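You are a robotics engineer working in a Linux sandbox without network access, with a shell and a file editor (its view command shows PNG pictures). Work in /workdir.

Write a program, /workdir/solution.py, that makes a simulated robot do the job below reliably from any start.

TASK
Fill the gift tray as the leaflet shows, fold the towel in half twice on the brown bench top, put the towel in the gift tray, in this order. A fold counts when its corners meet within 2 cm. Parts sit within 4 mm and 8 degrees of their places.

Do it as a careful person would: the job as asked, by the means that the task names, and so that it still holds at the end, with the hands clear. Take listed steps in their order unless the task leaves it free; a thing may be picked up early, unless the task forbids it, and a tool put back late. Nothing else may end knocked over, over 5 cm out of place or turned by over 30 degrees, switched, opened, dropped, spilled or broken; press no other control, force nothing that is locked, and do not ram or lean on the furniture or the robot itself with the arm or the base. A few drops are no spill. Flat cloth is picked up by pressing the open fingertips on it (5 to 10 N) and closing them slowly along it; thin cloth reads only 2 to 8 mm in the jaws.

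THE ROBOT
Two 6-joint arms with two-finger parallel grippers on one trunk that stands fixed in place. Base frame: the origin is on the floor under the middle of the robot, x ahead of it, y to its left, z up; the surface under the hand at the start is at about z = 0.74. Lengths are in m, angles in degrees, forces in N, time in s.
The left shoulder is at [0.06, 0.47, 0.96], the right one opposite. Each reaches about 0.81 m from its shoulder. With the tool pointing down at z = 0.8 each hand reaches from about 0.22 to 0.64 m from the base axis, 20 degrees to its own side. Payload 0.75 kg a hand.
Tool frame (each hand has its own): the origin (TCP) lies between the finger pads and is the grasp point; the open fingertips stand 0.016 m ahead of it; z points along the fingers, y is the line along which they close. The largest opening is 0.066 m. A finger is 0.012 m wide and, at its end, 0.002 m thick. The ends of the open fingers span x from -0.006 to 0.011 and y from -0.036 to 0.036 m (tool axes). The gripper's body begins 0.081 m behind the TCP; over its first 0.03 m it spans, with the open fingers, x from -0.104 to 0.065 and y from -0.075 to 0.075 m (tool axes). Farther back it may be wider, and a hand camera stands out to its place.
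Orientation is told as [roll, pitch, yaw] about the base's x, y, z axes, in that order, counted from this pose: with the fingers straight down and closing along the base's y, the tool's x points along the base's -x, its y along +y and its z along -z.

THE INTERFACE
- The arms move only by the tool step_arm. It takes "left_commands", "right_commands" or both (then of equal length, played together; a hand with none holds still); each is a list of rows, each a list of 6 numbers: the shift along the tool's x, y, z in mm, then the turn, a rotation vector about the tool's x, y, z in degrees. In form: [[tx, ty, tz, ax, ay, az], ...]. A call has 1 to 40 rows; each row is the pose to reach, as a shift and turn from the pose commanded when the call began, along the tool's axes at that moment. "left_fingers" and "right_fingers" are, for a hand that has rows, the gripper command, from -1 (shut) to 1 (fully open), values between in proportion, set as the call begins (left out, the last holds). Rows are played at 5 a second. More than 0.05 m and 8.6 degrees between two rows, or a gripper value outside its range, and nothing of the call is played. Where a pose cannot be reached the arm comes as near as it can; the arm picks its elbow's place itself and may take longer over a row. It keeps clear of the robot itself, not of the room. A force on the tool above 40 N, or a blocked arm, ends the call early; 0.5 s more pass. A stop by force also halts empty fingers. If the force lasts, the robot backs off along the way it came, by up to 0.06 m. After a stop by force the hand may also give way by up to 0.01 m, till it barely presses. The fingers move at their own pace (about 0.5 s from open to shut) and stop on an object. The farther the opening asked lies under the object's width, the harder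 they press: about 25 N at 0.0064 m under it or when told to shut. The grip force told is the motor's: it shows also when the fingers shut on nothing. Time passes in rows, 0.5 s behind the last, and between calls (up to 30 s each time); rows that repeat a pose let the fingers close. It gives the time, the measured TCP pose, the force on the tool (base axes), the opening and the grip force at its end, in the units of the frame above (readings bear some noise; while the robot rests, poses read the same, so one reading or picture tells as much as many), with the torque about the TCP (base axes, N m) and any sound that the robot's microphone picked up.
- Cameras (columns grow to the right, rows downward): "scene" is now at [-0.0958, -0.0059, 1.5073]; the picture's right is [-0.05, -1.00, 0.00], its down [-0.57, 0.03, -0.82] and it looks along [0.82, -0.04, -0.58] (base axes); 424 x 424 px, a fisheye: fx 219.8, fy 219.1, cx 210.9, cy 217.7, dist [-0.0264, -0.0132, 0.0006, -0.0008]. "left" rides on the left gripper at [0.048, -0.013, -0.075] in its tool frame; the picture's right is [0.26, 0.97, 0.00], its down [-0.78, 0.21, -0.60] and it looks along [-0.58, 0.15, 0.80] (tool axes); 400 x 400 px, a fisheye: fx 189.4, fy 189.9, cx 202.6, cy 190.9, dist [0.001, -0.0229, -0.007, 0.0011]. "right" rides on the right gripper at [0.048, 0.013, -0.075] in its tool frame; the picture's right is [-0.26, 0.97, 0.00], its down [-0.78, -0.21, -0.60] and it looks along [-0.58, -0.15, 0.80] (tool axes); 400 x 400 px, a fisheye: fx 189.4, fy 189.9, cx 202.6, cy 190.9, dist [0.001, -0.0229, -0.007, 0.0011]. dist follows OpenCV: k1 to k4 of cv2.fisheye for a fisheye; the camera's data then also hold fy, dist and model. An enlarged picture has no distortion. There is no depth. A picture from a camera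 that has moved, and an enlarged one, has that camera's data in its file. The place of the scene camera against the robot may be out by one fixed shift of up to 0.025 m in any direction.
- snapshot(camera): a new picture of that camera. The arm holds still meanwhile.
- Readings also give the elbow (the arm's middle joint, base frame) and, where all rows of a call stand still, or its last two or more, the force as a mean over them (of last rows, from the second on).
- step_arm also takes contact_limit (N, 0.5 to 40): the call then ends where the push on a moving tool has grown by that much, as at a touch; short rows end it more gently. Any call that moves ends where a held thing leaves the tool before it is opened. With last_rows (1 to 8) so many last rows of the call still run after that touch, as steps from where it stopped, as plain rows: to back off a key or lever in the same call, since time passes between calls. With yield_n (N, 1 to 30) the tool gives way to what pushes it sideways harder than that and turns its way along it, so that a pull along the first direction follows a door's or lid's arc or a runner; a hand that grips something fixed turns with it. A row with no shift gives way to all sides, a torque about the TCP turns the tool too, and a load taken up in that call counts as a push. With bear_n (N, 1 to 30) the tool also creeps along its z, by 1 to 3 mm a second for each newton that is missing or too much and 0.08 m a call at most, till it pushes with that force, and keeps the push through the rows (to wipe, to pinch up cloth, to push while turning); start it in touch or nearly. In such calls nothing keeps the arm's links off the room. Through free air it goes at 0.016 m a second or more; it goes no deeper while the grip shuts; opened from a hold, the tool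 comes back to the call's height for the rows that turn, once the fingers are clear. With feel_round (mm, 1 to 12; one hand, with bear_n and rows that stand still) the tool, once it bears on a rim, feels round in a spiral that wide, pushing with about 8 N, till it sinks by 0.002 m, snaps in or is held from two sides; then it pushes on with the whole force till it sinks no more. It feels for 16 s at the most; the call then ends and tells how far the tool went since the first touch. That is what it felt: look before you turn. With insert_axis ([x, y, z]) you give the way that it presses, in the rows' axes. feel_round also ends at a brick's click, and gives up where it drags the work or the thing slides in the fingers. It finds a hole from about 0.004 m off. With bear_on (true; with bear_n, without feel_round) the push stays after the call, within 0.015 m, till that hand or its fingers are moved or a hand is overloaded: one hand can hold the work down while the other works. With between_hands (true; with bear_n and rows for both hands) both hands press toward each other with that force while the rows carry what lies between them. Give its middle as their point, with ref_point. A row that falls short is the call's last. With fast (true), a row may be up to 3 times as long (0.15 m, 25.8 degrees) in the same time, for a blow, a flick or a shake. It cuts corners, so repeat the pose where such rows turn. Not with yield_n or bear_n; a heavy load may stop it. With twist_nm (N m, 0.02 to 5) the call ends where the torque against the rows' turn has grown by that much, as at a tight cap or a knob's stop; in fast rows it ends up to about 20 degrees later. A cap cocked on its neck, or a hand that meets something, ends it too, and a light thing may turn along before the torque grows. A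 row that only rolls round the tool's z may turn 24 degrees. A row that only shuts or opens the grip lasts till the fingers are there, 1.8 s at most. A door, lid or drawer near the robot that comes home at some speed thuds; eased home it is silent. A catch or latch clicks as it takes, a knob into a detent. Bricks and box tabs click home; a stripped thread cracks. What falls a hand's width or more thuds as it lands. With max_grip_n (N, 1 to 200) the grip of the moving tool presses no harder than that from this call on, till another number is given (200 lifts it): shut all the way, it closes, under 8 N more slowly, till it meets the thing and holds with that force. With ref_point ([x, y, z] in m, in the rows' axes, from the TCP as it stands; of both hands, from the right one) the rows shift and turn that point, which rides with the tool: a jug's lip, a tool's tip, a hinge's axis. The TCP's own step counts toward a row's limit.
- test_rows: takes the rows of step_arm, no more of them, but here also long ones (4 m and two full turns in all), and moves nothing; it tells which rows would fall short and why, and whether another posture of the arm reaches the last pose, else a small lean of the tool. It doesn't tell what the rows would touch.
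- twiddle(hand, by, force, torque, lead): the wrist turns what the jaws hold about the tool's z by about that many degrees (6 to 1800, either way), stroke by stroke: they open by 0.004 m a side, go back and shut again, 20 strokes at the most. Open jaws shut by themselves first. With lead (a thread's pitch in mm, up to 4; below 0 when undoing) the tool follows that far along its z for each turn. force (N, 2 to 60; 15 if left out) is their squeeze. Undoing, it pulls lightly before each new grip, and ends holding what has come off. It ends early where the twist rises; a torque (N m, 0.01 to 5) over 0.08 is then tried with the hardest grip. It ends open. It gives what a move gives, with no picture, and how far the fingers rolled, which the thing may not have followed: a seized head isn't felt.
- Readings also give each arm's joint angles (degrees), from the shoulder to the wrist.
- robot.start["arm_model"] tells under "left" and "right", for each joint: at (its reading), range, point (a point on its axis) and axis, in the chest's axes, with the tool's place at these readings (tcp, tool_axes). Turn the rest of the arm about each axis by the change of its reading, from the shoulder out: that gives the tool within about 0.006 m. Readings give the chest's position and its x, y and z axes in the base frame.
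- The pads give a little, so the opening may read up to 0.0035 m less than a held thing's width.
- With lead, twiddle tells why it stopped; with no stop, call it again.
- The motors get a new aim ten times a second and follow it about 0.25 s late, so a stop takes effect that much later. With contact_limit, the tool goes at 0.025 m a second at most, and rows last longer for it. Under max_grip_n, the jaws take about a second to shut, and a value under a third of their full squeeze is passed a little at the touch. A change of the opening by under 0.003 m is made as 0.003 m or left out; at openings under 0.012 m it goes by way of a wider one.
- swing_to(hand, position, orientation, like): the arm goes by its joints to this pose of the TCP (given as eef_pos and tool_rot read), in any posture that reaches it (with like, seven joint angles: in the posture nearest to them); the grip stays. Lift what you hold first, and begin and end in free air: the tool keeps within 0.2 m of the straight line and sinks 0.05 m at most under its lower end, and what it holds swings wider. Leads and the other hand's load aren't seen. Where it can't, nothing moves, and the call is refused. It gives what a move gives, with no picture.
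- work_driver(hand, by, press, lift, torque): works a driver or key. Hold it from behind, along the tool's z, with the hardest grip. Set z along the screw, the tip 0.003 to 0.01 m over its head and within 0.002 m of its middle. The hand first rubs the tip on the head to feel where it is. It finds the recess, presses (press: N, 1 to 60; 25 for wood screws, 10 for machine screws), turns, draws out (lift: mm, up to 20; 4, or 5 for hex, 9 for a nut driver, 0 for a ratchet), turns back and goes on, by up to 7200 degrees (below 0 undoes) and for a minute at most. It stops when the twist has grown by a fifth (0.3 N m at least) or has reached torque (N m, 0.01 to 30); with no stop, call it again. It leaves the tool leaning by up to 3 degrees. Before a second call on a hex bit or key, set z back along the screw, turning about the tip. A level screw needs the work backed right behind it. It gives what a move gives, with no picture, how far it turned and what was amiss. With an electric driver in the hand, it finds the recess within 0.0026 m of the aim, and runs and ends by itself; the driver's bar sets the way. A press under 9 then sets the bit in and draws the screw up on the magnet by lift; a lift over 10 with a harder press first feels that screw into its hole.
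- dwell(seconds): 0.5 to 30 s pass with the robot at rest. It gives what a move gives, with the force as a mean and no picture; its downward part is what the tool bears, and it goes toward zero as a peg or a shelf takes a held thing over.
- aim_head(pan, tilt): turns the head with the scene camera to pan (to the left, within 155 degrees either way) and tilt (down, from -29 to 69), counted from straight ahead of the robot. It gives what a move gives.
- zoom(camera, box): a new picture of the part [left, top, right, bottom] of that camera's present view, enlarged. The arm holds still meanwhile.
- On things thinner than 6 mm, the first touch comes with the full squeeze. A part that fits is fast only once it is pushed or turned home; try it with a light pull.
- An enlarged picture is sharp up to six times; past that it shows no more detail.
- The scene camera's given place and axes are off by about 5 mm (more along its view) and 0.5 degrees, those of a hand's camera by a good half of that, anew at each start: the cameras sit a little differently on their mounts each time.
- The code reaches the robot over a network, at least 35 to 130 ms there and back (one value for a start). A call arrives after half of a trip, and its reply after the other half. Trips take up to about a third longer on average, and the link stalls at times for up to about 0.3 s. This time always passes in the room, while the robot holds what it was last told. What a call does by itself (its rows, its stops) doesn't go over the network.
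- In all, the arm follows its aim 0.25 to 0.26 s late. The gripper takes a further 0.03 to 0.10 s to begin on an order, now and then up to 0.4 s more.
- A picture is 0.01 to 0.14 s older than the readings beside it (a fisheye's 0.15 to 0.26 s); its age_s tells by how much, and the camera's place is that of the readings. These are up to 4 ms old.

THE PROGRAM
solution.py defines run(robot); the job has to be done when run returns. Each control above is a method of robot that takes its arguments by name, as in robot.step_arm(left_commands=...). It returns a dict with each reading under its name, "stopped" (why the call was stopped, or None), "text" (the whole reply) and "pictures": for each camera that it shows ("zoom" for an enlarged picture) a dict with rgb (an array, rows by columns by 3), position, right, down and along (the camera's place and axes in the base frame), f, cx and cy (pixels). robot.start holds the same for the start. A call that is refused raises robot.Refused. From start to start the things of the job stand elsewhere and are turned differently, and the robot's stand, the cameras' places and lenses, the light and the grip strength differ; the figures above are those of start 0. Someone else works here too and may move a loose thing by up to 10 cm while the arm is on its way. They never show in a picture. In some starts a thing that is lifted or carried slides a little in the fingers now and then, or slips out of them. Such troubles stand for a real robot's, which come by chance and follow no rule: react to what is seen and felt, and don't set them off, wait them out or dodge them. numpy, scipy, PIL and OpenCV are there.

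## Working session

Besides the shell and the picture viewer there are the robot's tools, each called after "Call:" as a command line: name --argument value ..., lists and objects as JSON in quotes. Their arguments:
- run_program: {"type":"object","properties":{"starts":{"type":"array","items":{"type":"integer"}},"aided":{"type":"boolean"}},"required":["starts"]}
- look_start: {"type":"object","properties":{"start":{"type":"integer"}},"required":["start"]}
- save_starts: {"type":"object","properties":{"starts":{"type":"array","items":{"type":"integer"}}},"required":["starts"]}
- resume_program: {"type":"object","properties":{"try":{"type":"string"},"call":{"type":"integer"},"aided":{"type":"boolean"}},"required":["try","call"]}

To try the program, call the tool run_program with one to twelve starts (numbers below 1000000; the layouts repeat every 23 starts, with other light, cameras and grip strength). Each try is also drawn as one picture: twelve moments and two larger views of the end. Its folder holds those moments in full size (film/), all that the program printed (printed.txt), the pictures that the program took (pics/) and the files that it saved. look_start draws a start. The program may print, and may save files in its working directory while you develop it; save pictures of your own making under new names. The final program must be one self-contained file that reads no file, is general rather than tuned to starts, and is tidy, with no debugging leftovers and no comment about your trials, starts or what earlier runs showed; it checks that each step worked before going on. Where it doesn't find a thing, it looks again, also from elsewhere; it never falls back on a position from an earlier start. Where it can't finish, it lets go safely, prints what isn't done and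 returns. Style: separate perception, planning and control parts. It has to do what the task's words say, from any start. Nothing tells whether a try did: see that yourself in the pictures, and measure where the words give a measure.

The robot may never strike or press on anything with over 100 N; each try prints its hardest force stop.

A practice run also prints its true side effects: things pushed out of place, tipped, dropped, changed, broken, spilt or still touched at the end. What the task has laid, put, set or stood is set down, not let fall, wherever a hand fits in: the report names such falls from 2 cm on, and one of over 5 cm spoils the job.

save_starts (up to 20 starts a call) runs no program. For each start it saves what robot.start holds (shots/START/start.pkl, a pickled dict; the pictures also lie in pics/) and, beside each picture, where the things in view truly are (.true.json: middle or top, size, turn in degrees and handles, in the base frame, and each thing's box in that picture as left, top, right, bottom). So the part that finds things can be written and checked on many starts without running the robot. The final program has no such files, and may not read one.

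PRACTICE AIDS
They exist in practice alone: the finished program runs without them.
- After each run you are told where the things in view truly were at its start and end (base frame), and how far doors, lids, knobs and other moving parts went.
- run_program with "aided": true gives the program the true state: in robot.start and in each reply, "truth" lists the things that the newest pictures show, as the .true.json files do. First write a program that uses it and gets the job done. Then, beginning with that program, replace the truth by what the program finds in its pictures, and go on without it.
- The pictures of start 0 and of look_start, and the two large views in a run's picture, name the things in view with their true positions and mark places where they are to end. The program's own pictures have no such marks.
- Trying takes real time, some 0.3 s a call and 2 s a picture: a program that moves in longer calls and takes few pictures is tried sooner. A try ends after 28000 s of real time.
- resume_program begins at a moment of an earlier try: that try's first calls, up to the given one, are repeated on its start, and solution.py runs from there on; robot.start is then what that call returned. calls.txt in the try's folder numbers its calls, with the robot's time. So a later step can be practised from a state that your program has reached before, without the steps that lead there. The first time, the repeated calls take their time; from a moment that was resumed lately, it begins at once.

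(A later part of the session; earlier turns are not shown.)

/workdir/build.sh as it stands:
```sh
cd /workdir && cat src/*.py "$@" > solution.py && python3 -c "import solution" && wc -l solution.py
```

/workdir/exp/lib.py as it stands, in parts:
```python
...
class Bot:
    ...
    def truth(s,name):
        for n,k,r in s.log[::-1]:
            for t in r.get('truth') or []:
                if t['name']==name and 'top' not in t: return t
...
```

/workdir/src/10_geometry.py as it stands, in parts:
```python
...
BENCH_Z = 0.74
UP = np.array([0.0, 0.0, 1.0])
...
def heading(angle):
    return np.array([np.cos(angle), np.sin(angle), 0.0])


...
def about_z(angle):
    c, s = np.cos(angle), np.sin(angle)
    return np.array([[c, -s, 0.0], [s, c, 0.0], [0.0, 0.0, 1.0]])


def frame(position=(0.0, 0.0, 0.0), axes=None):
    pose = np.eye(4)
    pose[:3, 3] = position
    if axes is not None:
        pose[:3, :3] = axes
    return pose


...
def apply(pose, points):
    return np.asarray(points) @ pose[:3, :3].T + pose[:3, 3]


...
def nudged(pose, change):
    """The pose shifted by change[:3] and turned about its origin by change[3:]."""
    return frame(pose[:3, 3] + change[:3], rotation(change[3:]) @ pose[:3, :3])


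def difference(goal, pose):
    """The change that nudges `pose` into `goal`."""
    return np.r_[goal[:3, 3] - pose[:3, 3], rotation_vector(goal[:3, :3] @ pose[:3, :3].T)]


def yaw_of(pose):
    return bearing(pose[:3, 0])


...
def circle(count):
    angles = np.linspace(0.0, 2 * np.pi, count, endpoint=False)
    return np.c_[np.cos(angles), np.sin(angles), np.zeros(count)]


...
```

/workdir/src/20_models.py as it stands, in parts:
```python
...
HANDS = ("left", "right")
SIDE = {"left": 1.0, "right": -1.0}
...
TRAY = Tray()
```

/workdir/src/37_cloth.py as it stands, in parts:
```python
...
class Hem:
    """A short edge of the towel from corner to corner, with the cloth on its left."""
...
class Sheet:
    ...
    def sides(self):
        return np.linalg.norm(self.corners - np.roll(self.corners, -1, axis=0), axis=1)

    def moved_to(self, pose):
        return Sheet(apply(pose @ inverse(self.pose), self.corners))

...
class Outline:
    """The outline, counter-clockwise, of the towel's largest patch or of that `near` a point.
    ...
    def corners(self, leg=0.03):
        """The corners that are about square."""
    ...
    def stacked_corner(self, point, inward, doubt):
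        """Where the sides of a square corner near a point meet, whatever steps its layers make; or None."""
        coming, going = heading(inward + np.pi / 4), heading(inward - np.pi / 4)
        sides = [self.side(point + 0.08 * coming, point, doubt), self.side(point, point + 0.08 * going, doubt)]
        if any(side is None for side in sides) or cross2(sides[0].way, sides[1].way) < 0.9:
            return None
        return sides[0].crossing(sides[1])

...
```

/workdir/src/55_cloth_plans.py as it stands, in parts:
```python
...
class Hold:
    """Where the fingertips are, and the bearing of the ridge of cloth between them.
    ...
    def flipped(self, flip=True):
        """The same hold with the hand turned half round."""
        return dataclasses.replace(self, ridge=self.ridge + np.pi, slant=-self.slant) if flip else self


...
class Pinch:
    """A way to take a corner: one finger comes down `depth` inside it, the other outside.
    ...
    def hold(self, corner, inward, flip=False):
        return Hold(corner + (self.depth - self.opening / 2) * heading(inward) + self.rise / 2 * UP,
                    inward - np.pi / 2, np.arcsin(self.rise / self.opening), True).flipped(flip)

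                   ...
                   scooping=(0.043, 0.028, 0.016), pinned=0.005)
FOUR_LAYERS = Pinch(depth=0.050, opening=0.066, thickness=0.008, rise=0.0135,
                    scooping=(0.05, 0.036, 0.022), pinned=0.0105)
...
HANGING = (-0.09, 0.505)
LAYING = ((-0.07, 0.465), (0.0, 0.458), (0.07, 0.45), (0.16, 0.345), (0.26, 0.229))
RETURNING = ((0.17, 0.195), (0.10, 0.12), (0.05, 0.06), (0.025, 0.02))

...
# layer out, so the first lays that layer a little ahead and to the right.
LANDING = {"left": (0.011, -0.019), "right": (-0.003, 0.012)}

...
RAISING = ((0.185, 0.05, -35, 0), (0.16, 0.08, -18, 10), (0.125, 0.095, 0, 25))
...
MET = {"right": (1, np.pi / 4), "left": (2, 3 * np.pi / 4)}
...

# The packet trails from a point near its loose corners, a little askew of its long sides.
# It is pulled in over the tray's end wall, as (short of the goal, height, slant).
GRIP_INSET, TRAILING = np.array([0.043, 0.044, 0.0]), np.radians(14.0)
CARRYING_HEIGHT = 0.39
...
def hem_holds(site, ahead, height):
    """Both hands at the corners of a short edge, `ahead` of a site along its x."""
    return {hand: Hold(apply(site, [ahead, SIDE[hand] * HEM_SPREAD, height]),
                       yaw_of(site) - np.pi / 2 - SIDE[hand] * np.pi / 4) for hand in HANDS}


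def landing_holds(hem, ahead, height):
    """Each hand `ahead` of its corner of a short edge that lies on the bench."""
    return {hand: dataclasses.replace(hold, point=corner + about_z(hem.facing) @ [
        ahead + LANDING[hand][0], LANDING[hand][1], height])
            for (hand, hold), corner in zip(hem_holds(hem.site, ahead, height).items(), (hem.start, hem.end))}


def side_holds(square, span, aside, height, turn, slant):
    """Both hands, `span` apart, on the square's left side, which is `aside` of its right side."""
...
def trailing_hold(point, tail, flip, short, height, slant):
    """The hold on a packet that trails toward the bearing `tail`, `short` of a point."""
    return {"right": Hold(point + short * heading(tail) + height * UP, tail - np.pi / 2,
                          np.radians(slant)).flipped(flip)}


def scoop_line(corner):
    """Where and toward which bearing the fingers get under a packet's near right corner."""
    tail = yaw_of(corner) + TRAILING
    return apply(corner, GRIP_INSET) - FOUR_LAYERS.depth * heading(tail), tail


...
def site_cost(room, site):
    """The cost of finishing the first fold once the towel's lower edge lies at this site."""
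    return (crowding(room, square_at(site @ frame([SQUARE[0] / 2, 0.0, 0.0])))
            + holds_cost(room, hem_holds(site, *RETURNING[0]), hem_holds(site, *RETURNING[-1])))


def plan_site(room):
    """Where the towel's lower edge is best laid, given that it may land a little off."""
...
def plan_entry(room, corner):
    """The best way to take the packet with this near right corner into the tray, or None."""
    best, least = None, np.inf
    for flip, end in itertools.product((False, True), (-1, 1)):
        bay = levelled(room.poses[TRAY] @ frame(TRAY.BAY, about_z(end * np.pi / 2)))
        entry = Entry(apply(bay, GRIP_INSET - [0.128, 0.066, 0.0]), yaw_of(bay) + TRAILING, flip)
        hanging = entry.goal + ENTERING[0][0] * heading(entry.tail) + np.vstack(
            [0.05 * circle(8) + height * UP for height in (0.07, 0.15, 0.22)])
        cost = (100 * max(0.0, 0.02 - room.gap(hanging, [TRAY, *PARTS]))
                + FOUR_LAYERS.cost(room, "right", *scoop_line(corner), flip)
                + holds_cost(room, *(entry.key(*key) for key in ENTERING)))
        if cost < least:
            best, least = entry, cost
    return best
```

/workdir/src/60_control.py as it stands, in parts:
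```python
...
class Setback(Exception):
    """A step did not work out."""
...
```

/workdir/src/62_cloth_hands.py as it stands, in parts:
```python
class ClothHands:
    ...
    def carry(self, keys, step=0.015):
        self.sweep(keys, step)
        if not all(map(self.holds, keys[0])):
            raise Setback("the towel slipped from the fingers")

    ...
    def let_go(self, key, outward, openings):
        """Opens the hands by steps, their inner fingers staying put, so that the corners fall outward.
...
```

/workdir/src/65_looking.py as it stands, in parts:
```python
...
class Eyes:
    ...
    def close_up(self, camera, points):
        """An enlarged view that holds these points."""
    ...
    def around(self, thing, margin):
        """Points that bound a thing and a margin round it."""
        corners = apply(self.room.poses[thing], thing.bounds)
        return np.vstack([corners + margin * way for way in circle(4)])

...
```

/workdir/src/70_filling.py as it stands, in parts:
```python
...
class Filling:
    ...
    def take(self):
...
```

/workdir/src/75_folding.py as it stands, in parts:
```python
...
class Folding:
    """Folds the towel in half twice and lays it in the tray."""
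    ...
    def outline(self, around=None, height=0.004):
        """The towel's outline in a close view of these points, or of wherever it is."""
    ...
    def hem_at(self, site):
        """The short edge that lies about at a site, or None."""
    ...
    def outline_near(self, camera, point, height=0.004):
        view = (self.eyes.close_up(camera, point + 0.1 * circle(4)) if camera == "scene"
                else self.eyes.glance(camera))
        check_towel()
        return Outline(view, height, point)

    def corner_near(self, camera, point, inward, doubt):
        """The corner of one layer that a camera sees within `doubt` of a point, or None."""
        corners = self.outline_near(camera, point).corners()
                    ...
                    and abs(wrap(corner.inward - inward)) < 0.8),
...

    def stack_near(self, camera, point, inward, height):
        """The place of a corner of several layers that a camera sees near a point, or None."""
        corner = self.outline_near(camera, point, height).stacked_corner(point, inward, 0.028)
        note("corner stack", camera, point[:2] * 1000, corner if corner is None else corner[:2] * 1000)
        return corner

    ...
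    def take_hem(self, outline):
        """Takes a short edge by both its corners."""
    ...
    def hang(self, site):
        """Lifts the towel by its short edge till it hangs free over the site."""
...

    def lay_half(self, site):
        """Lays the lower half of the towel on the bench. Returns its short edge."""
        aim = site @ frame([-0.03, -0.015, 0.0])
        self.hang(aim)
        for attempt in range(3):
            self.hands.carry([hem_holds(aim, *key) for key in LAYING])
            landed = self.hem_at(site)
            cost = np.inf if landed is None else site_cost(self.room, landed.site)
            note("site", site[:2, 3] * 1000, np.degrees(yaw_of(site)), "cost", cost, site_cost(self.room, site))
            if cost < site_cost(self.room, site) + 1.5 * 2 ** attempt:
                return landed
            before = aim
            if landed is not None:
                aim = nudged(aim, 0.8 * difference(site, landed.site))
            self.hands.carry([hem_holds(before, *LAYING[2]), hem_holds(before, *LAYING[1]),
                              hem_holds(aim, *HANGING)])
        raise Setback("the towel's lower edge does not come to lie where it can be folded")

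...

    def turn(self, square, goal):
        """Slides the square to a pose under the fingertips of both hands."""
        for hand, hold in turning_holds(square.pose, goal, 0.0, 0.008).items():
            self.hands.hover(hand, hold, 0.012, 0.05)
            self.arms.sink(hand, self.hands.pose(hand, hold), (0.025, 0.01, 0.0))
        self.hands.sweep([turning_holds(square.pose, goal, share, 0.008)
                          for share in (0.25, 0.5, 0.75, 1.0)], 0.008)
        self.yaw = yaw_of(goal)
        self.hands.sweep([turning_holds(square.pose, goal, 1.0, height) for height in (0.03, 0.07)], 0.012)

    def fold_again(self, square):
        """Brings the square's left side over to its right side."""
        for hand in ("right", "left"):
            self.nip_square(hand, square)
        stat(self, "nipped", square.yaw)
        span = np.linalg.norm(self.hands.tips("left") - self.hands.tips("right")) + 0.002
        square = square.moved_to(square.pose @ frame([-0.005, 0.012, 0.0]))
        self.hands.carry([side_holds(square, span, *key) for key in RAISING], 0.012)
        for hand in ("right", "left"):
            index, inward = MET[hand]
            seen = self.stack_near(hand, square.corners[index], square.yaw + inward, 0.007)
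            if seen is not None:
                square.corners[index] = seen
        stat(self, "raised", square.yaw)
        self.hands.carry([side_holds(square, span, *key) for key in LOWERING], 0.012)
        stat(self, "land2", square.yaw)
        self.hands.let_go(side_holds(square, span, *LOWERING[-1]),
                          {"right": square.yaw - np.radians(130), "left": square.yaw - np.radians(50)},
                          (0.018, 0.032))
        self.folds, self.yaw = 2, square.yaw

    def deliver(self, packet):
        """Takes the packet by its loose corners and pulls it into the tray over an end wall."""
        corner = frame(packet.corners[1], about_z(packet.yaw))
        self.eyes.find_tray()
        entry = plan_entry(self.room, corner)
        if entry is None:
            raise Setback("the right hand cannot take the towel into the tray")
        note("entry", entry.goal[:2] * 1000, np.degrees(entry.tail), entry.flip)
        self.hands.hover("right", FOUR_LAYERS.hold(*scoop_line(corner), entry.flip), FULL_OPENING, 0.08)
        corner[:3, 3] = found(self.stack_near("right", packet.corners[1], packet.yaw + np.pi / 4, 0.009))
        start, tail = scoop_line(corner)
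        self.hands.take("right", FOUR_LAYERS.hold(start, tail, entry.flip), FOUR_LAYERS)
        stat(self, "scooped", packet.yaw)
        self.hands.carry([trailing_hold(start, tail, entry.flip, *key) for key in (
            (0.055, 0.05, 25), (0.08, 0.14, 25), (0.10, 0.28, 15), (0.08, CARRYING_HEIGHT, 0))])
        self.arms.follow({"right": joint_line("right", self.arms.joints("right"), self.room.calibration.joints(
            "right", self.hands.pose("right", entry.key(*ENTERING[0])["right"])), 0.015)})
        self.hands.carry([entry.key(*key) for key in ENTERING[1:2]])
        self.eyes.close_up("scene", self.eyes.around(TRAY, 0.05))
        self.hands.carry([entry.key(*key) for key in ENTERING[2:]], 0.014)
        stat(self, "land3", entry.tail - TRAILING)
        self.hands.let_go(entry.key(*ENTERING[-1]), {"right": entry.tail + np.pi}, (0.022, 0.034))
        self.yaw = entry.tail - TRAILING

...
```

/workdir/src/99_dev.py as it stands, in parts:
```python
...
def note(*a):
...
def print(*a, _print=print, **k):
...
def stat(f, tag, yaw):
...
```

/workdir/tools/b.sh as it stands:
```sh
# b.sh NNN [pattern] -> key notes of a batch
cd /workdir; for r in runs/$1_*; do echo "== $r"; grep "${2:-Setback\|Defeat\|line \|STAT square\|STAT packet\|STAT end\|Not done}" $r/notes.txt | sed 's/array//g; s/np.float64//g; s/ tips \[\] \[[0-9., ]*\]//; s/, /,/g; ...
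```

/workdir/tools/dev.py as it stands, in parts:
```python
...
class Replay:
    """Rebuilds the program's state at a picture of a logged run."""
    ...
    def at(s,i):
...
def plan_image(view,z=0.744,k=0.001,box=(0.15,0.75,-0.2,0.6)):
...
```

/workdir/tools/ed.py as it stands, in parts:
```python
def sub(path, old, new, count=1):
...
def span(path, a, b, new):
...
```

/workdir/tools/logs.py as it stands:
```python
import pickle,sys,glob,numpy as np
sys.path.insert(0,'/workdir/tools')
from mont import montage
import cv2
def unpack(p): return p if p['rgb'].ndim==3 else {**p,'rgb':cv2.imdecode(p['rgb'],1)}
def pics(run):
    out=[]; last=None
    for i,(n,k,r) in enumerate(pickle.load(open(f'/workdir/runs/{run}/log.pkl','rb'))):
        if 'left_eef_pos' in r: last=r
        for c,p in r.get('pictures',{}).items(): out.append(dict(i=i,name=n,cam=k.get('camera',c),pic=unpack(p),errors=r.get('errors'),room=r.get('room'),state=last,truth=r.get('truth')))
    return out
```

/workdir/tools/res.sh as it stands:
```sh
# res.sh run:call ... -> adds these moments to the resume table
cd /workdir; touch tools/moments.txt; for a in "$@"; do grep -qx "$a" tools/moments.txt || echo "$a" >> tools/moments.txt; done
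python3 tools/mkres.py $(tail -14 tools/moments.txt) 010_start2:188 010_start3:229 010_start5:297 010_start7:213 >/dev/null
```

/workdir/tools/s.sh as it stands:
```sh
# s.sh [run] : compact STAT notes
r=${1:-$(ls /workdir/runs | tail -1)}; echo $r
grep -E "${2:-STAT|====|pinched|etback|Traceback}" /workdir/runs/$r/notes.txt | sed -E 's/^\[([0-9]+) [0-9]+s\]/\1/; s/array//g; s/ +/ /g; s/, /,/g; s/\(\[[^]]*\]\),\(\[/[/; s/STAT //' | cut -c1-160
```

```bash
cd /workdir && cat tools/dev.py | head -60; ls runs/078_start10; sh tools/b.sh 078 "corner stack\|STAT raised\|STAT nipped" 130 | head -80
```

```text
import glob,sys,pickle,time,json
sys.path.insert(0,'/workdir/tools')
exec(''.join(open(f).read() for f in sorted(glob.glob('/workdir/src/*.py'))))
del print
def note(*a): print("    ",*[round(float(x),4) if isinstance(x,(float,np.floating)) else x for x in a])
from logs import pics
from mont import montage
np.set_printoptions(precision=1,suppress=True,linewidth=170)
NAMED={p.name:p for p in (*PARTS,LEAFLET)}; NAMED['tray']=TRAY
def true_pose(truth,name):
    for t in truth:
        if t['name']==name and 'centre' in t: return frame(t['centre'][:2]+[t['foot_top_z'][0]],about_z(np.radians(t['yaw'])))
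def show(view,k=1.0,gain=110):
    im=np.clip(view.rgb[...,::-1]*gain*(0.5+0.5*view.open[...,None]),0,255).astype(np.uint8); return cv2.resize(im,None,fx=k,fy=k,interpolation=cv2.INTER_CUBIC)
def dot(im,u,k,col,r=14):
    if np.all(np.abs(u)<3000): cv2.circle(im,tuple((((np.asarray(u)+.5)*k-.5)*16).astype(int)),r,col,-1,cv2.LINE_AA,4)
def draw(view,items,k=1.0,im=None):
    if im is None: im=show(view,k)
    for model,pose in items:
        e=model.edges(apply(inverse(pose),view.eye)); sc=min(2,np.sqrt(view.focal[0]/190))
        for u in view.project(apply(pose,e.points)): dot(im,u,k,(255,0,255))
        P,px,n,_=match_edges(view,model,pose,2.5*sc); u=view.project(apply(pose,P)) if len(P) else []
        for a,b,c in zip(u,px,n):
            dot(im,a,k,(0,255,0) if abs((a-b)@c)<.9*sc else (255,255,0))
    return im
class Replay:
    """Rebuilds the program's state at a picture of a logged run."""
    def __init__(s,run):
        s.P=pics(run); s.start={**s.P[0]['state'],'pictures':{p['cam']:p['pic'] for p in s.P if p['i']<=3*('base' in s.P[0]['state'])}}; s.Refused=Exception; s.place=Workplace(s)
        s.bal={}
        base=s.P[0]['state'].get('base')
        if base:
            s.place.calibration.mounts=base['mounts']; s.bal=dict(base['balances']); s.place.eyes.balances=dict(s.bal); return
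        for p in s.P[3:]:
            if p['name']=='snapshot' and p['cam'] not in s.bal: s.at(p['i']); s.bal[p['cam']]=s.place.eyes.balances[p['cam']]=s.view.balance
    def at(s,i):
        p=s.p=[p for p in s.P if p['i']==i][0]; pl=s.place
        pl.calibration.errors=p['errors']; pl.arms.readings=p['state']; pl.room.poses={NAMED[k]:v for k,v in p['room'].items() if k in NAMED}
        s.view=pl.eyes._view(p['cam'],p['pic']); s.truth={t['name']:t for t in p['truth'] or [] if 'centre' in t}
        return s.view
    def true(s,part):
        t=s.truth[getattr(part,'name','gift tray')]; return frame(np.array(t['centre'])-part.middle,about_z(np.radians(t['yaw'])))
def plan_image(view,z=0.744,k=0.001,box=(0.15,0.75,-0.2,0.6)):
    xs=np.arange(box[1],box[0],-k); ys=np.arange(box[3],box[2],-k)
    g=np.stack(np.broadcast_arrays(xs[:,None],ys,z),-1)
    return sample(show(view),view.project(g)), lambda p: np.array([(box[3]-p[1])/k,(box[1]-p[0])/k])
class Shot:
    def __init__(s,k):
        s.start=pickle.load(open(f'/workdir/shots/{k}/start.pkl','rb')); s.Refused=Exception; s.place=Workplace(s)
        s.view=s.place.eyes._view('scene',s.start['pictures']['scene'])
        s.truth={t['name']:t for t in json.load(open(f'/workdir/shots/{k}/pics/000_scene.true.json'))['things']}
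calls.txt
film
film.png
log.pkl
notes.txt
pics
printed.txt
solution.py
== runs/078_start1
== runs/078_start10
[256 552s] corner stack right [268.3  49.1] [276.7  49. ]
[268 582s] corner stack left [377.  274.6] [380.3 268.4]
[276 595s] STAT nipped 65 c2 [498,-46,3] c1 [28,219,12] c3 [4,-7,7] c4 [17,216,43] tips [[223,234,16],[27,213,12]] [0.0048,0.007] 
[278 602s] corner stack right [499.8 -64.3] [517.7 -52.5]
[279 602s] corner stack left [596. 152.] [608.4 175.5]
[280 602s] STAT raised 66 c2 [505,-48,3] c1 [15,127,94] c3 [5,-7,7] c4 [-6,113,118] tips [[204,123,94],[10,123,94]] [0.0045,0.0067
[293 633s] corner stack right [513.1 -55.5] [512.8 -52.5]
== runs/078_start11
[306 648s] corner stack right [274.7  76.6] [281.6  73.8]
[318 677s] corner stack left [382.7 293. ] [390.  293.3]
[326 690s] STAT nipped 63 c2 [500,-27,3] c1 [32,216,15] c3 [0,1,15] c4 [28,215,23] tips [[224,232,15],[31,212,17]] [0.0045,0.0067]
[328 696s] corner stack right [490.5 -42.9] [516.5 -33.9]
[329 696s] corner stack left [601.9 175.1] [613.8 192. ]
[330 696s] STAT raised 65 c2 [510,-31,3] c1 [17,138,95] c3 [0,1,15] c4 [14,133,104] tips [[204,130,95],[12,136,96]] [0.0043,0.0064
[343 727s] corner stack right [511.3 -36.4] [521.4 -36.9]
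== runs/078_start13
== runs/078_start14
[232 504s] corner stack right [271.1  34.1] [276.1  29.5]
[244 533s] corner stack left [375.9 248.8] [380.9 255.9]
[252 546s] STAT nipped 65 c2 [493,-67,3] c1 [34,218,13] c3 [1,0,12] c4 [29,218,25] tips [[231,232,13],[30,208,11]] [0.004,0.0064] 
[254 553s] corner stack right [491.7 -87.3] [520.7 -80.1]
[255 553s] corner stack left [592.7 130.4] [597.3 159. ]
[256 553s] STAT raised 68 c2 [514,-75,3] c1 [22,144,94] c3 [1,2,12] c4 [21,140,107] tips [[216,129,94],[13,140,93]] [0.004,0.0044]
[268 583s] corner stack right [525.9 -82.8] [531.5 -82.9]
== runs/078_start15
[232 479s] corner stack right [296.   52.1] [299.3  49.4]
[244 508s] corner stack left [400.  270.2] [409.1 270.5]
[252 520s] STAT nipped 64 c2 [520,-53,3] c1 [31,219,14] c3 [1,2,15] c4 [22,217,29] tips [[228,234,12],[29,215,13]] [0.0043,0.0071]
[254 526s] corner stack right [513.  -64.6] [533.8 -57.8]
[255 526s] corner stack left [622.4 151.3] [634.  167.7]
[256 526s] STAT raised 65 c2 [531,-58,3] c1 [20,140,94] c3 [2,3,15] c4 [11,134,107] tips [[217,131,95],[16,139,92]] [0.004,0.0071]
[269 559s] corner stack right [533.5 -60.5] [530.3 -59.4]
== runs/078_start16
[257 528s] corner stack right [290.4  35.5] [295.2  30.8]
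[269 551s] corner stack left [400.9 251.1] [405.4 250.8]
[277 564s] STAT nipped 63 c2 [507,-70,3] c1 [39,214,16] c3 [5,-1,13] c4 [36,214,25] tips [[232,229,12],[38,208,13]] [0.0046,0.0061
[279 570s] corner stack right [510.9 -86. ] [532.9 -80.7]
[280 570s] corner stack left [618.1 126.5] [620.1 147.8]
[281 570s] STAT raised 66 c2 [525,-77,3] c1 [19,137,96] c3 [4,0,13] c4 [17,132,105] tips [[212,125,94],[16,133,92]] [0.0043,0.0059
[294 603s] corner stack right [530.3 -87.7] [527.5 -88.8]
== runs/078_start20
== runs/078_start21
[323 714s] corner stack right [273.5  99.7] [273.7  94.9]
[335 742s] corner stack left [373.8 306.6] [386.7 309.4]
[343 756s] STAT nipped 65 c2 [491,-14,3] c1 [61,231,12] c3 [3,-7,8] c4 [35,211,42] tips [[238,223,13],[51,213,13]] [0.0043,0.0044]
[345 763s] corner stack right [492.4 -37.4] None
[346 763s] corner stack left [596.2 185.3] [599.1 207.8]
[347 763s] STAT raised 65 c2 [530,-29,3] c1 [15,173,89] c3 [6,-6,8] c4 [-6,146,120] tips [[191,155,95],[2,157,91]] [0.0042,0.0038]
== runs/078_start22
[294 596s] corner stack right [278.   36.4] [272.2  30. ]
[306 624s] corner stack left [379. 246.] [378.3 242.5]
[314 637s] STAT nipped 64 c2 [488,-80,3] c1 [52,228,16] c3 [17,-1,9] c4 [36,209,21] tips [[228,233,16],[43,211,17]] [0.0046,0.0083
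[316 644s] corner stack right [ 481.2 -101.8] None
[317 644s] corner stack left [595.3 123.5] [595.2 142.4]
[318 644s] STAT raised 65 c2 [520,-94,3] c1 [20,166,90] c3 [18,3,9] c4 [-3,158,97] tips [[188,152,94],[6,157,94]] [0.0046,0.0069] 
== runs/078_start6
== runs/078_start9
```

```bash
cd /workdir && cat > /tmp/t1.py <<'EOF'
exec(open('/workdir/tools/dev.py').read())
import re
ims=[]
for run,i in (('078_start10',278),('078_start11',328),('078_start14',254),('078_start16',279),('078_start21',345),('078_start22',316)):
    R=Replay(run)
    lines=[l for l in open(f'/workdir/runs/{run}/notes.txt') if 'corner stack' in l]
    for k,hand in enumerate(('right','left')):
        l=[l for l in lines if l.startswith(f'[{i+k} ')][0]
        p=np.r_[[float(x)/1000 for x in re.findall(r'\[([^\]]*)\]',l)[1].split()],BENCH_Z]
        yaw=np.radians(65); p=p+about_z(yaw)@[0.005,-0.012,0]   # as it lay
        v=R.at(i+k); o=Outline(v,0.007,p)
        inward=yaw+MET[hand][1]
        g=p+about_z(yaw)@[0,-0.01,0]
        c=o.stacked_corner(g,inward,0.045); c2=c is not None and o.stacked_corner(c,inward,0.015)
        t=np.array(R.truth['towel']['own_corners'])
        im,f=plan_image(v,0.747,0.001,(0.3,0.75,-0.2,0.3))
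        im=np.ascontiguousarray(im)
        for q,s in zip(o.points,o.sure): cv2.circle(im,tuple(f(q).astype(int)),0,(0,255,0) if s else (0,0,255))
        for q,col in ((p,(255,255,255)),(c,(0,255,255)),(c2,(255,0,255))):
            if q is not None and q is not False: cv2.circle(im,tuple(f(q).astype(int)),3,col,-1)
        for q in t: cv2.circle(im,tuple(f(q).astype(int)),3,(0,0,255),1)
        ims.append(im)
        print(run,hand,[None if q is None or q is False else ((q-p)@about_z(yaw)*1000)[:2].round() for q in (c,c2)])
rows=[np.hstack(ims[k:k+4]) for k in (0,4,8)]
cv2.imwrite('/workdir/view/a.png',cv2.resize(np.vstack(rows),None,fx=0.8,fy=0.8))
EOF
python3 /tmp/t1.py
```

```text
078_start10 right [array([13.,  1.]), array([13.,  1.])]
078_start10 left [array([22., 11.]), array([22., 11.])]
078_start11 right [array([16., -7.]), array([16., -8.])]
078_start11 left [array([15.,  8.]), array([15.,  6.])]
078_start14 right [array([ 15., -11.]), array([ 15., -11.])]
078_start14 left [array([24., 20.]), array([23., 20.])]
078_start16 right [array([ 9., -6.]), array([ 9., -6.])]
078_start16 left [array([15., 19.]), array([15., 19.])]
078_start21 right [array([ 22., -29.]), array([ 23., -29.])]
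078_start21 left [None, None]
078_start22 right [None, None]
078_start22 left [array([13., 19.]), array([12., 18.])]
```

View /workdir/view/a.png

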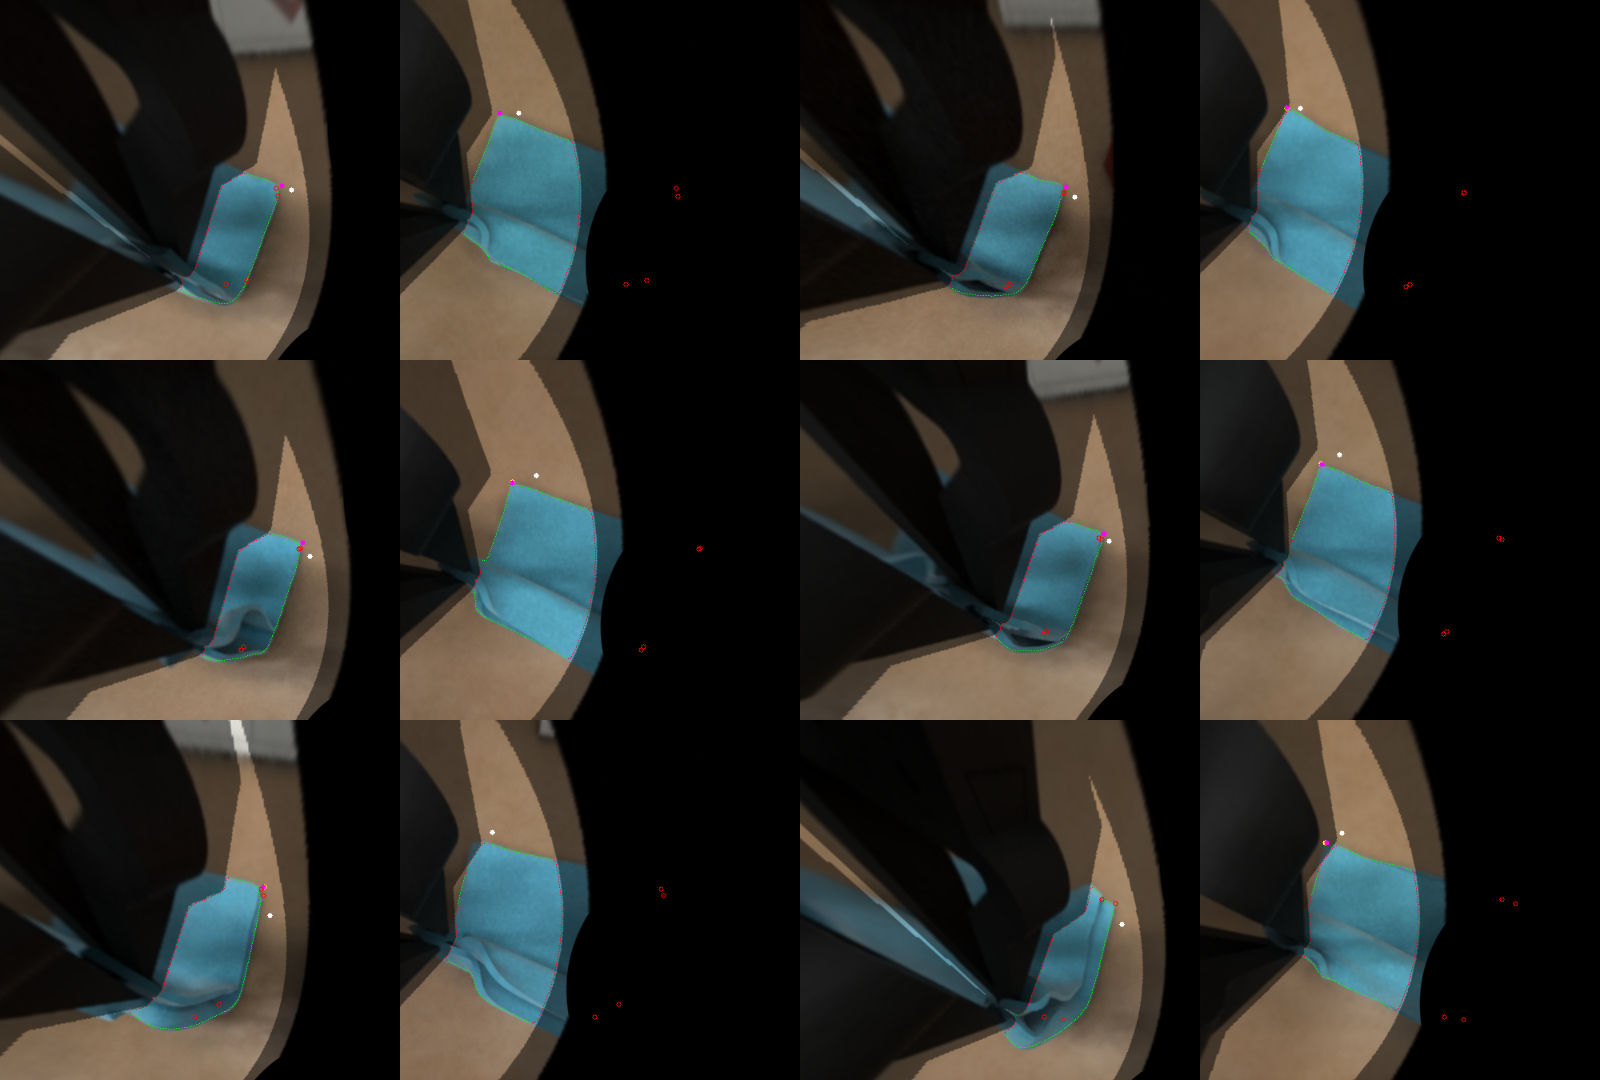

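```bash
cd /workdir && grep -n "def without" -A22 src/30_perception.py; grep -n "def finger_pieces" -A22 src/*.py | cut -d- -f3- | head -40; sed -n 112,150p src/65_looking.py
```

```text
137:    def without(self, pieces, angle):
138-        """This view with the pieces masked out, by a margin of `angle` radians."""
139-        other = copy.copy(self)
140-        other.open = self.open * ~self.cover(pieces, angle * self.focal[0])
141-        return other
142-
143-
144-@dataclass
145-class Fit:
146-    """A model's pose as fitted to pictures."""
147-    pose: np.ndarray
148-    values: np.ndarray
149-    information: np.ndarray
150-    matched: int
151-    expected: int
152-
153-    @property
154-    def support(self):
155-        return self.matched / max(self.expected, 1)
156-
157-
158-def placed(model, pose):
159-    return [apply(pose, piece) for piece in model.pieces]
src/20_models.py:76:def finger_pieces(opening):
    """Convex pieces of both fingers in the tool frame."""
    return [(piece + [0.0, opening / 2, 0.0]) * [1.0, side, 1.0]
            for side in (-1.0, 1.0) for piece in FINGER]


def scattered(piece, spacing):
    """Points about `spacing` apart that fill a convex piece, its corners among them."""
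    points = np.vstack([piece, *(between(a, b, 1 + int(np.linalg.norm(a - b) / spacing))
                                 for a, b in itertools.combinations(piece, 2))])
    return points[np.unique(np.round(points / spacing), axis=0, return_index=True)[1]]


@functools.cache
def gripper_points(opening):
    """Points on the gripper in the tool frame."""
    return np.vstack([*(scattered(piece, 0.007) for piece in finger_pieces(opening)),
                      *(scattered(piece, 0.013) for piece in BODY)])


HAND_BODY = np.vstack([scattered(piece, 0.022) for piece in BODY + finger_pieces(0.04)[1::2]])


            return known
        if fit.support < (0.5 if fit.expected > 60 else 0.7):
            return None
        self.room.put_tray(levelled(fit.pose))
        return fit.pose

    def find_parts(self, view, parts, spots):
        """Looks for parts that stand at any of the spots. Returns those that it does not find."""
        for part in parts:
            self.room.poses.pop(part, None)
        missing, seen = list(parts), view
        while missing:
            fits = {part: fit for part in missing if (fit := spot_standing(seen, part, spots))}
            if not fits:
                break
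            best = max(fit.support for fit in fits.values())
            for part, fit in fits.items():
                if fit.support >= min(best, 0.7):
                    note("found", part.name, fit.matched, fit.expected, fit.pose[:2, 3] * 1000)
                    self.room.poses[part] = fit.pose
                    missing.remove(part)
            seen = self.past_parts(view)
        return missing

    def follow_part(self, view, part):
        """The pose, as a hand's camera sees it, of a part that stands near its known place; or None."""
        known = self.room.poses[part]
        view = self.past_parts(view, part, known[:3, 3])
        spread = np.array([0.005, 0.005, 0.003, 0.008, 0.008, 1e-6 if part.round else 0.08])

        def place(v):
            return nudged(known, v)

        fit = max((fit_pose([view], NearPart(part), place, spread, start, (8, 5, 4, 3, 2.5, 2.5))
                   for start in (None, search_pose(view, part, place, spread))),
                  key=lambda each: each.matched)
        note("follow", part.name, fit.matched, fit.expected, 1000 * fit.values)
        if fit.support < 0.5 or fit.matched < 25 or not shows_colour(view, part, fit.pose):
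            return None
```

```bash
cd /workdir && cat tools/ed.py && cat > /tmp/e1.py <<'EOF'
exec(open('/workdir/tools/ed.py').read())
# --- first fold
sub('55_cloth_plans.py','''LANDING = {"left": (0.011, -0.019), "right": (-0.003, 0.012)}''','''LANDING = {"left": (0.014, -0.024), "right": (-0.002, 0.003)}''')
span('75_folding.py','    def lay_half(self, site):','    def turn(self, square, goal):','''    def sight_hem(self, hem):
        """The short edge on the bench as the hands' cameras see it, or None if it is tucked under."""
        ends = {"left": hem.start, "right": hem.end}
        for hand, end in ends.items():
            corner = self.corner_near(hand, end, hem.facing - SIDE[hand] * np.pi / 4, 0.025)
            ends[hand] = end if corner is None else corner.point
        return Hem(*ends.values())

    def lay_half(self, site):
        """Lays the lower half of the towel on the bench. Returns its short edge."""
        aim = site @ LAYING_LEAD
        self.hang(aim)
        for attempt in range(3):
            self.hands.carry([hem_holds(aim, *key) for key in LAYING])
            landed = self.hem_at(site)
            cost = np.inf if landed is None else site_cost(self.room, landed.site)
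            note("site", site[:2, 3] * 1000, np.degrees(yaw_of(site)), "cost", cost, site_cost(self.room, site))
            if cost < site_cost(self.room, site) + 1.5 * 2 ** attempt:
                return landed
            before = aim
            if landed is not None:
                aim = nudged(aim, 0.8 * difference(site, landed.site))
            self.hands.carry([*(hem_holds(before, *key) for key in LIFTING), hem_holds(aim, *HANGING)])
        raise Setback("the towel's lower edge does not come to lie where it can be folded")

    def fold_once(self, outline):
        """Lays half of the towel down and brings the other short edge onto its short edge."""
        site = plan_site(self.room)
        self.take_hem(outline)
        hem = self.lay_half(site)
        self.hands.carry([landing_holds(hem, *key) for key in RETURNING[:2]])
        hem = self.sight_hem(hem)
        self.hands.carry([landing_holds(hem, *key) for key in RETURNING[2:]], 0.012)
        stat(self, "land1", hem.facing)
        self.hands.let_go(landing_holds(hem, *RETURNING[-1]),
                          {hand: hem.facing + SIDE[hand] * 0.75 * np.pi for hand in HANDS}, (0.016, 0.032))
        self.folds, self.yaw = 1, hem.facing

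''')
sub('55_cloth_plans.py','''RETURNING = ((0.17''','''LIFTING = ((0.16, 0.345), (0.06, 0.46))
LAYING_LEAD = frame([-0.012, -0.04, 0.0], about_z(0.1))
RETURNING = ((0.17''')
# --- second fold
span('75_folding.py','        square = square.moved_to(square.pose @ frame([-0.005, 0.012, 0.0]))','        stat(self, "raised"','''        square = square.moved_to(square.pose @ frame([-0.005, 0.012, 0.0]))
        self.hands.carry([side_holds(square, span, *key) for key in RAISING], 0.012)
        square = square.moved_to(square.pose @ frame([0.018, -0.008, 0.0]))
        if not self.sight_side(square):
            square = square.moved_to(square.pose @ frame([0.0, -0.025, 0.0]))
            self.hands.carry([side_holds(square, span, *RAISING[-1])], 0.012)
            self.sight_side(square)
''')
sub('75_folding.py','''    def fold_again(self, square):''','''    def sight_side(self, square):
        """Moves the square's right corners to where the hands' cameras see them; tells if both do."""
        seen = {index: self.stack_near(hand, square.corners[index], square.yaw + inward, 0.007)
                for hand, (index, inward) in MET.items()}
        for index, point in seen.items():
            square.corners[index] = square.corners[index] if point is None else point
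        return seen[1] is not None

    def fold_again(self, square):''')
sub('75_folding.py','''        corner = self.outline_near(camera, point, height).stacked_corner(point, inward, 0.028)
''','''        outline = self.outline_near(camera, point, height)
        corner = outline.stacked_corner(point, inward, 0.028)
        corner = outline.stacked_corner(point, inward, 0.045) if corner is None else corner
''')
# --- delivery
sub('55_cloth_plans.py','''FOUR_LAYERS = Pinch(depth=0.050,''','''FOUR_LAYERS = Pinch(depth=0.057,''')
sub('55_cloth_plans.py','''# The packet trails from a point near its loose corners, a little askew of its long sides.
# It is pulled in over the tray's end wall, as (short of the goal, height, slant).
GRIP_INSET, TRAILING = np.array([0.043, 0.044, 0.0]), np.radians(14.0)''','''# The packet is scooped up across its loose corners and trails from there, askew of its long
# sides. It is pulled in over the tray's end wall, as (short of the goal, height, slant).
GRIP_INSET = np.array([0.047, 0.044, 0.0])
SCOOPING, TRAILING = np.radians([39.0, 18.0])''')
sub('55_cloth_plans.py','''    return {"right": Hold(point + short * heading(tail) + height * UP, tail - np.pi / 2,
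                          np.radians(slant)).flipped(flip)}''','''    return {"right": Hold(point + short * heading(tail) + height * UP,
                          tail - TRAILING + SCOOPING - np.pi / 2, np.radians(slant)).flipped(flip)}''')
sub('55_cloth_plans.py','''    tail = yaw_of(corner) + TRAILING
    return apply(corner, GRIP_INSET) - FOUR_LAYERS.depth * heading(tail), tail''','''    inward = yaw_of(corner) + SCOOPING
    return apply(corner, GRIP_INSET) - FOUR_LAYERS.depth * heading(inward), inward''')
sub('55_cloth_plans.py','''GRIP_INSET - [0.128, 0.066, 0.0]''','''GRIP_INSET - [0.134, 0.073, 0.0]''')
sub('75_folding.py','''        start, tail = scoop_line(corner)
        self.hands.take("right", FOUR_LAYERS.hold(start, tail, entry.flip), FOUR_LAYERS)
        stat(self, "scooped", packet.yaw)
''','''        self.hands.take("right", FOUR_LAYERS.hold(*scoop_line(corner), entry.flip), FOUR_LAYERS)
        stat(self, "scooped", packet.yaw)
        start, tail = apply(corner, GRIP_INSET) - 0.05 * heading(packet.yaw + TRAILING), packet.yaw + TRAILING
''')
sub('75_folding.py','''{"right": entry.tail + np.pi}, (0.022, 0.034))''','''{"right": entry.tail - TRAILING + SCOOPING + np.pi},
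                          (0.022, 0.034))''')
sub('75_folding.py','''        self.eyes.close_up("scene", self.eyes.around(TRAY, 0.05))
''','''        stat(self, "carried", entry.tail - TRAILING)
''')
EOF
python3 /tmp/e1.py && cat > exp/d1.py <<'EOF'

def experiment(place):
    f = Folding(place)
    f.folds, f.yaw = 2, np.radians(68)
    f.run()
EOF
sh build.sh exp/d1.py && sh tools/res.sh 078_start15:265 078_start16:290 && sh build.sh exp/d1.py
```

```text
def sub(path, old, new, count=1):
    path='/workdir/src/'+path
    s=open(path).read()
    assert s.count(old)>=1, (path, old)
    open(path,'w').write(s.replace(old,new,count))
def span(path, a, b, new):
    path='/workdir/src/'+path
    s=open(path).read(); i=s.index(a); j=s.index(b,i) if b else len(s)
    open(path,'w').write(s[:i]+new+s[j:])
2996 solution.py
2996 solution.py
```

Call:
resume_program --try "078_start14" --call 265 --aided true

```text
start 14: the program ran to its end; ended at 642 s after 35 calls; force stops 0; side effects: none; picture: runs/081_start14/film.png
truly, at the start (base frame, m): gift tray middle [0.463, -0.398, 0.76], turned 24.0 degrees; hair mask jar middle [0.307, 0.005, 0.765], turned 178.0 degrees; shampoo bar box middle [0.531, -0.09, 0.775], turned 143.0 degrees; hair oil bottle middle [0.371, -0.071, 0.785], turned 84.0 degrees; hair tie box middle [0.295, -0.141, 0.78], turned 119.0 degrees; hair mist bottle middle [0.603, -0.102, 0.789], turned -75.0 degrees; conditioner bottle middle [0.412, -0.147, 0.799], turned -168.0 degrees; towel middle [0.396, 0.221, 0.757], its own corners [[0.3, 0.32, 0.765], [0.404, 0.242, 0.743], [0.547, 0.107, 0.743], [0.299, 0.088, 0.743]], 36% lying open; brown bench top top [0.605, -0.03, 0.74], turned -90.0 degrees; gift tray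 top [0.493, -0.384, 0.744], turned 24.0 degrees; gift set leaflet middle [0.804, -0.4, 0.873], turned -89.0 degrees
truly, at the end (base frame, m): gift tray middle [0.462, -0.398, 0.76], turned 24.0 degrees; hair mask jar middle [0.432, -0.545, 0.769], turned -173.0 degrees; shampoo bar box middle [0.409, -0.493, 0.779], turned 24.0 degrees; hair oil bottle middle [0.389, -0.45, 0.789], turned -42.0 degrees; hair tie box middle [0.369, -0.407, 0.784], turned 24.0 degrees; hair mist bottle middle [0.351, -0.365, 0.793], turned -141.0 degrees; conditioner bottle middle [0.329, -0.319, 0.803], turned -129.0 degrees; towel middle [0.495, -0.405, 0.756], its own corners [[0.588, -0.473, 0.767], [0.603, -0.476, 0.747], [0.608, -0.479, 0.752], [0.611, -0.471, 0.759]], 28% lying open; brown bench top top [0.605, -0.03, 0.74], turned -90.0 degrees; gift tray top [0.492, -0.384, 0.744], turned 24.0 degrees
```

```bash
cd /workdir && sh tools/s.sh 081_start14 "STAT|====|pinched|pressed|corner|etback|bay" | cut -c1-220; cat runs/081_start14/printed.txt
```

```text
081_start14
7 packet 71 c2 [514,-75,3] c1 [11,14,23] c3 [1,0,9] c4 [2,-10,16] tips [] [0.032,0.0324] gaps [26,1,18,10,17,10]
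11 corner stack right [525.9 -82.9] [530.3 -81.8]
15 pressed right -1.0876 [-1.9 -1.9 -1. ] tilt 26.5902 reach 16.2891
19 pinched right 0.0096
22 scooped 71 c2 [504,-28,12] c1 [-9,0,41] c3 [-4,-3,21] c4 [-3,-12,29] tips [[3,-3,12]] [0.032,0.0092] gaps [13,5,9,9,6,12]
26 carried 114 c2 [354,-233,261] c1 [22,9,281] c3 [8,0,269] c4 [16,-7,274] tips [] [0.032,0.0088] gaps [17,8,24,11,17,18]
28 land3 114 c2 [559,-459,20] c1 [9,-2,52] c3 [2,-3,32] c4 [9,-14,40] tips [[1,-1,19]] [0.032,0.0088] gaps [12,4,9,13,7,17]
35 end 114 c2 [603,-476,7] c1 [9,12,27] c3 [-5,-3,12] c4 [1,-9,19] tips [] [0.032,0.0336] gaps [23,6,15,9,21,9]
35 bay 0.0046
```

View /workdir/runs/081_start14/film.png

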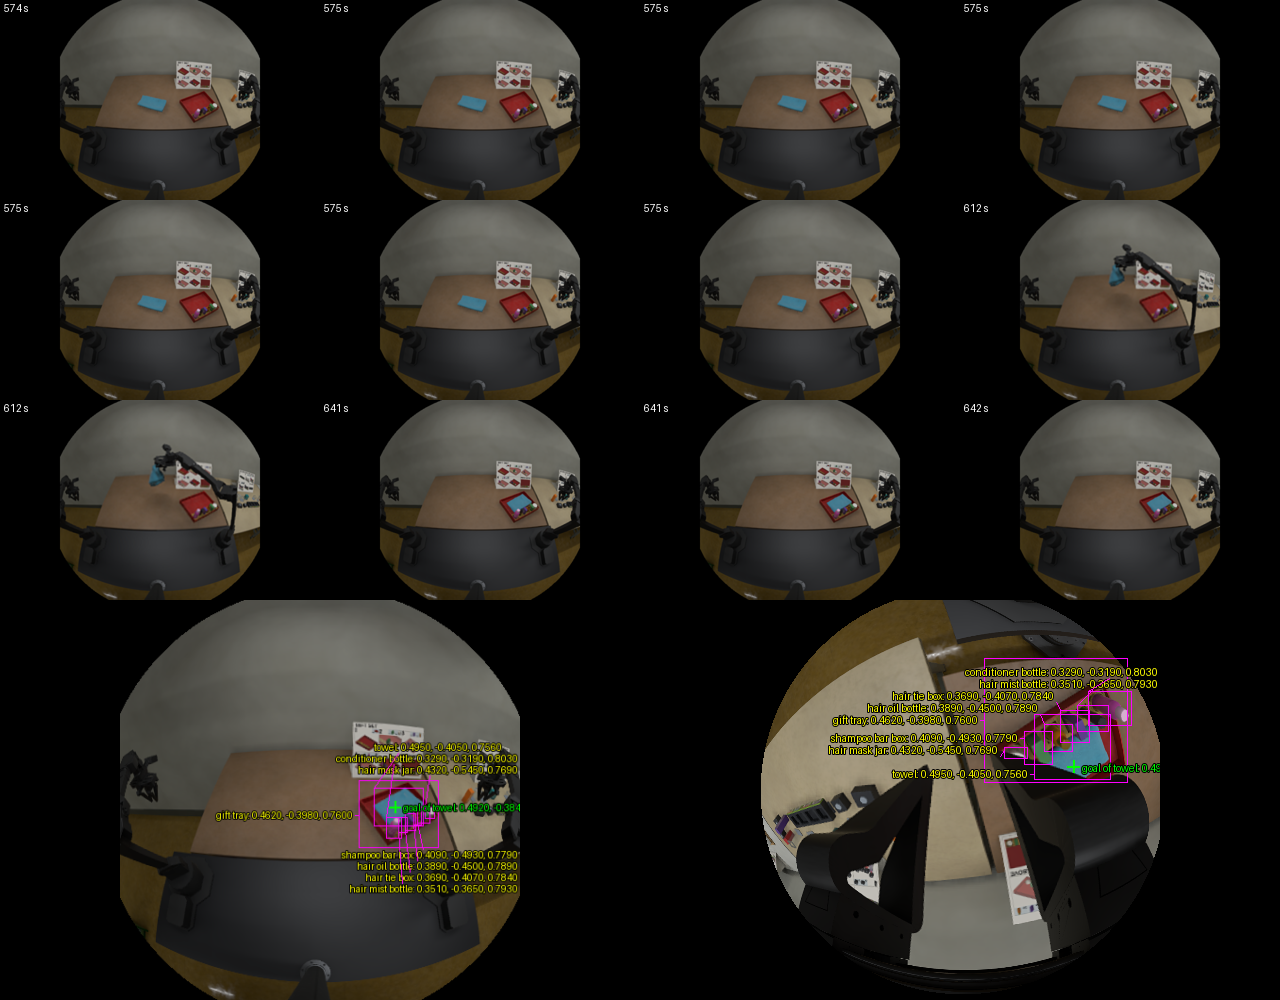

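```bash
cd /workdir && python3 tools/seq.py 081_start14 zoom 4 380 22,26,28,35
```

```text
(no output)
```

View /workdir/view/a.png

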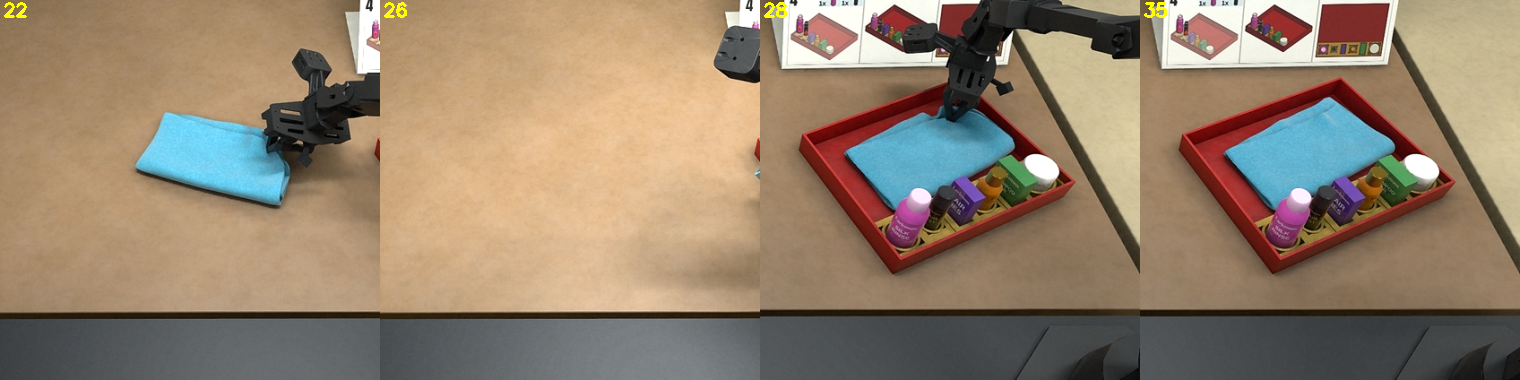

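```bash
cd /workdir && sh build.sh
```

```text
2991 solution.py
```

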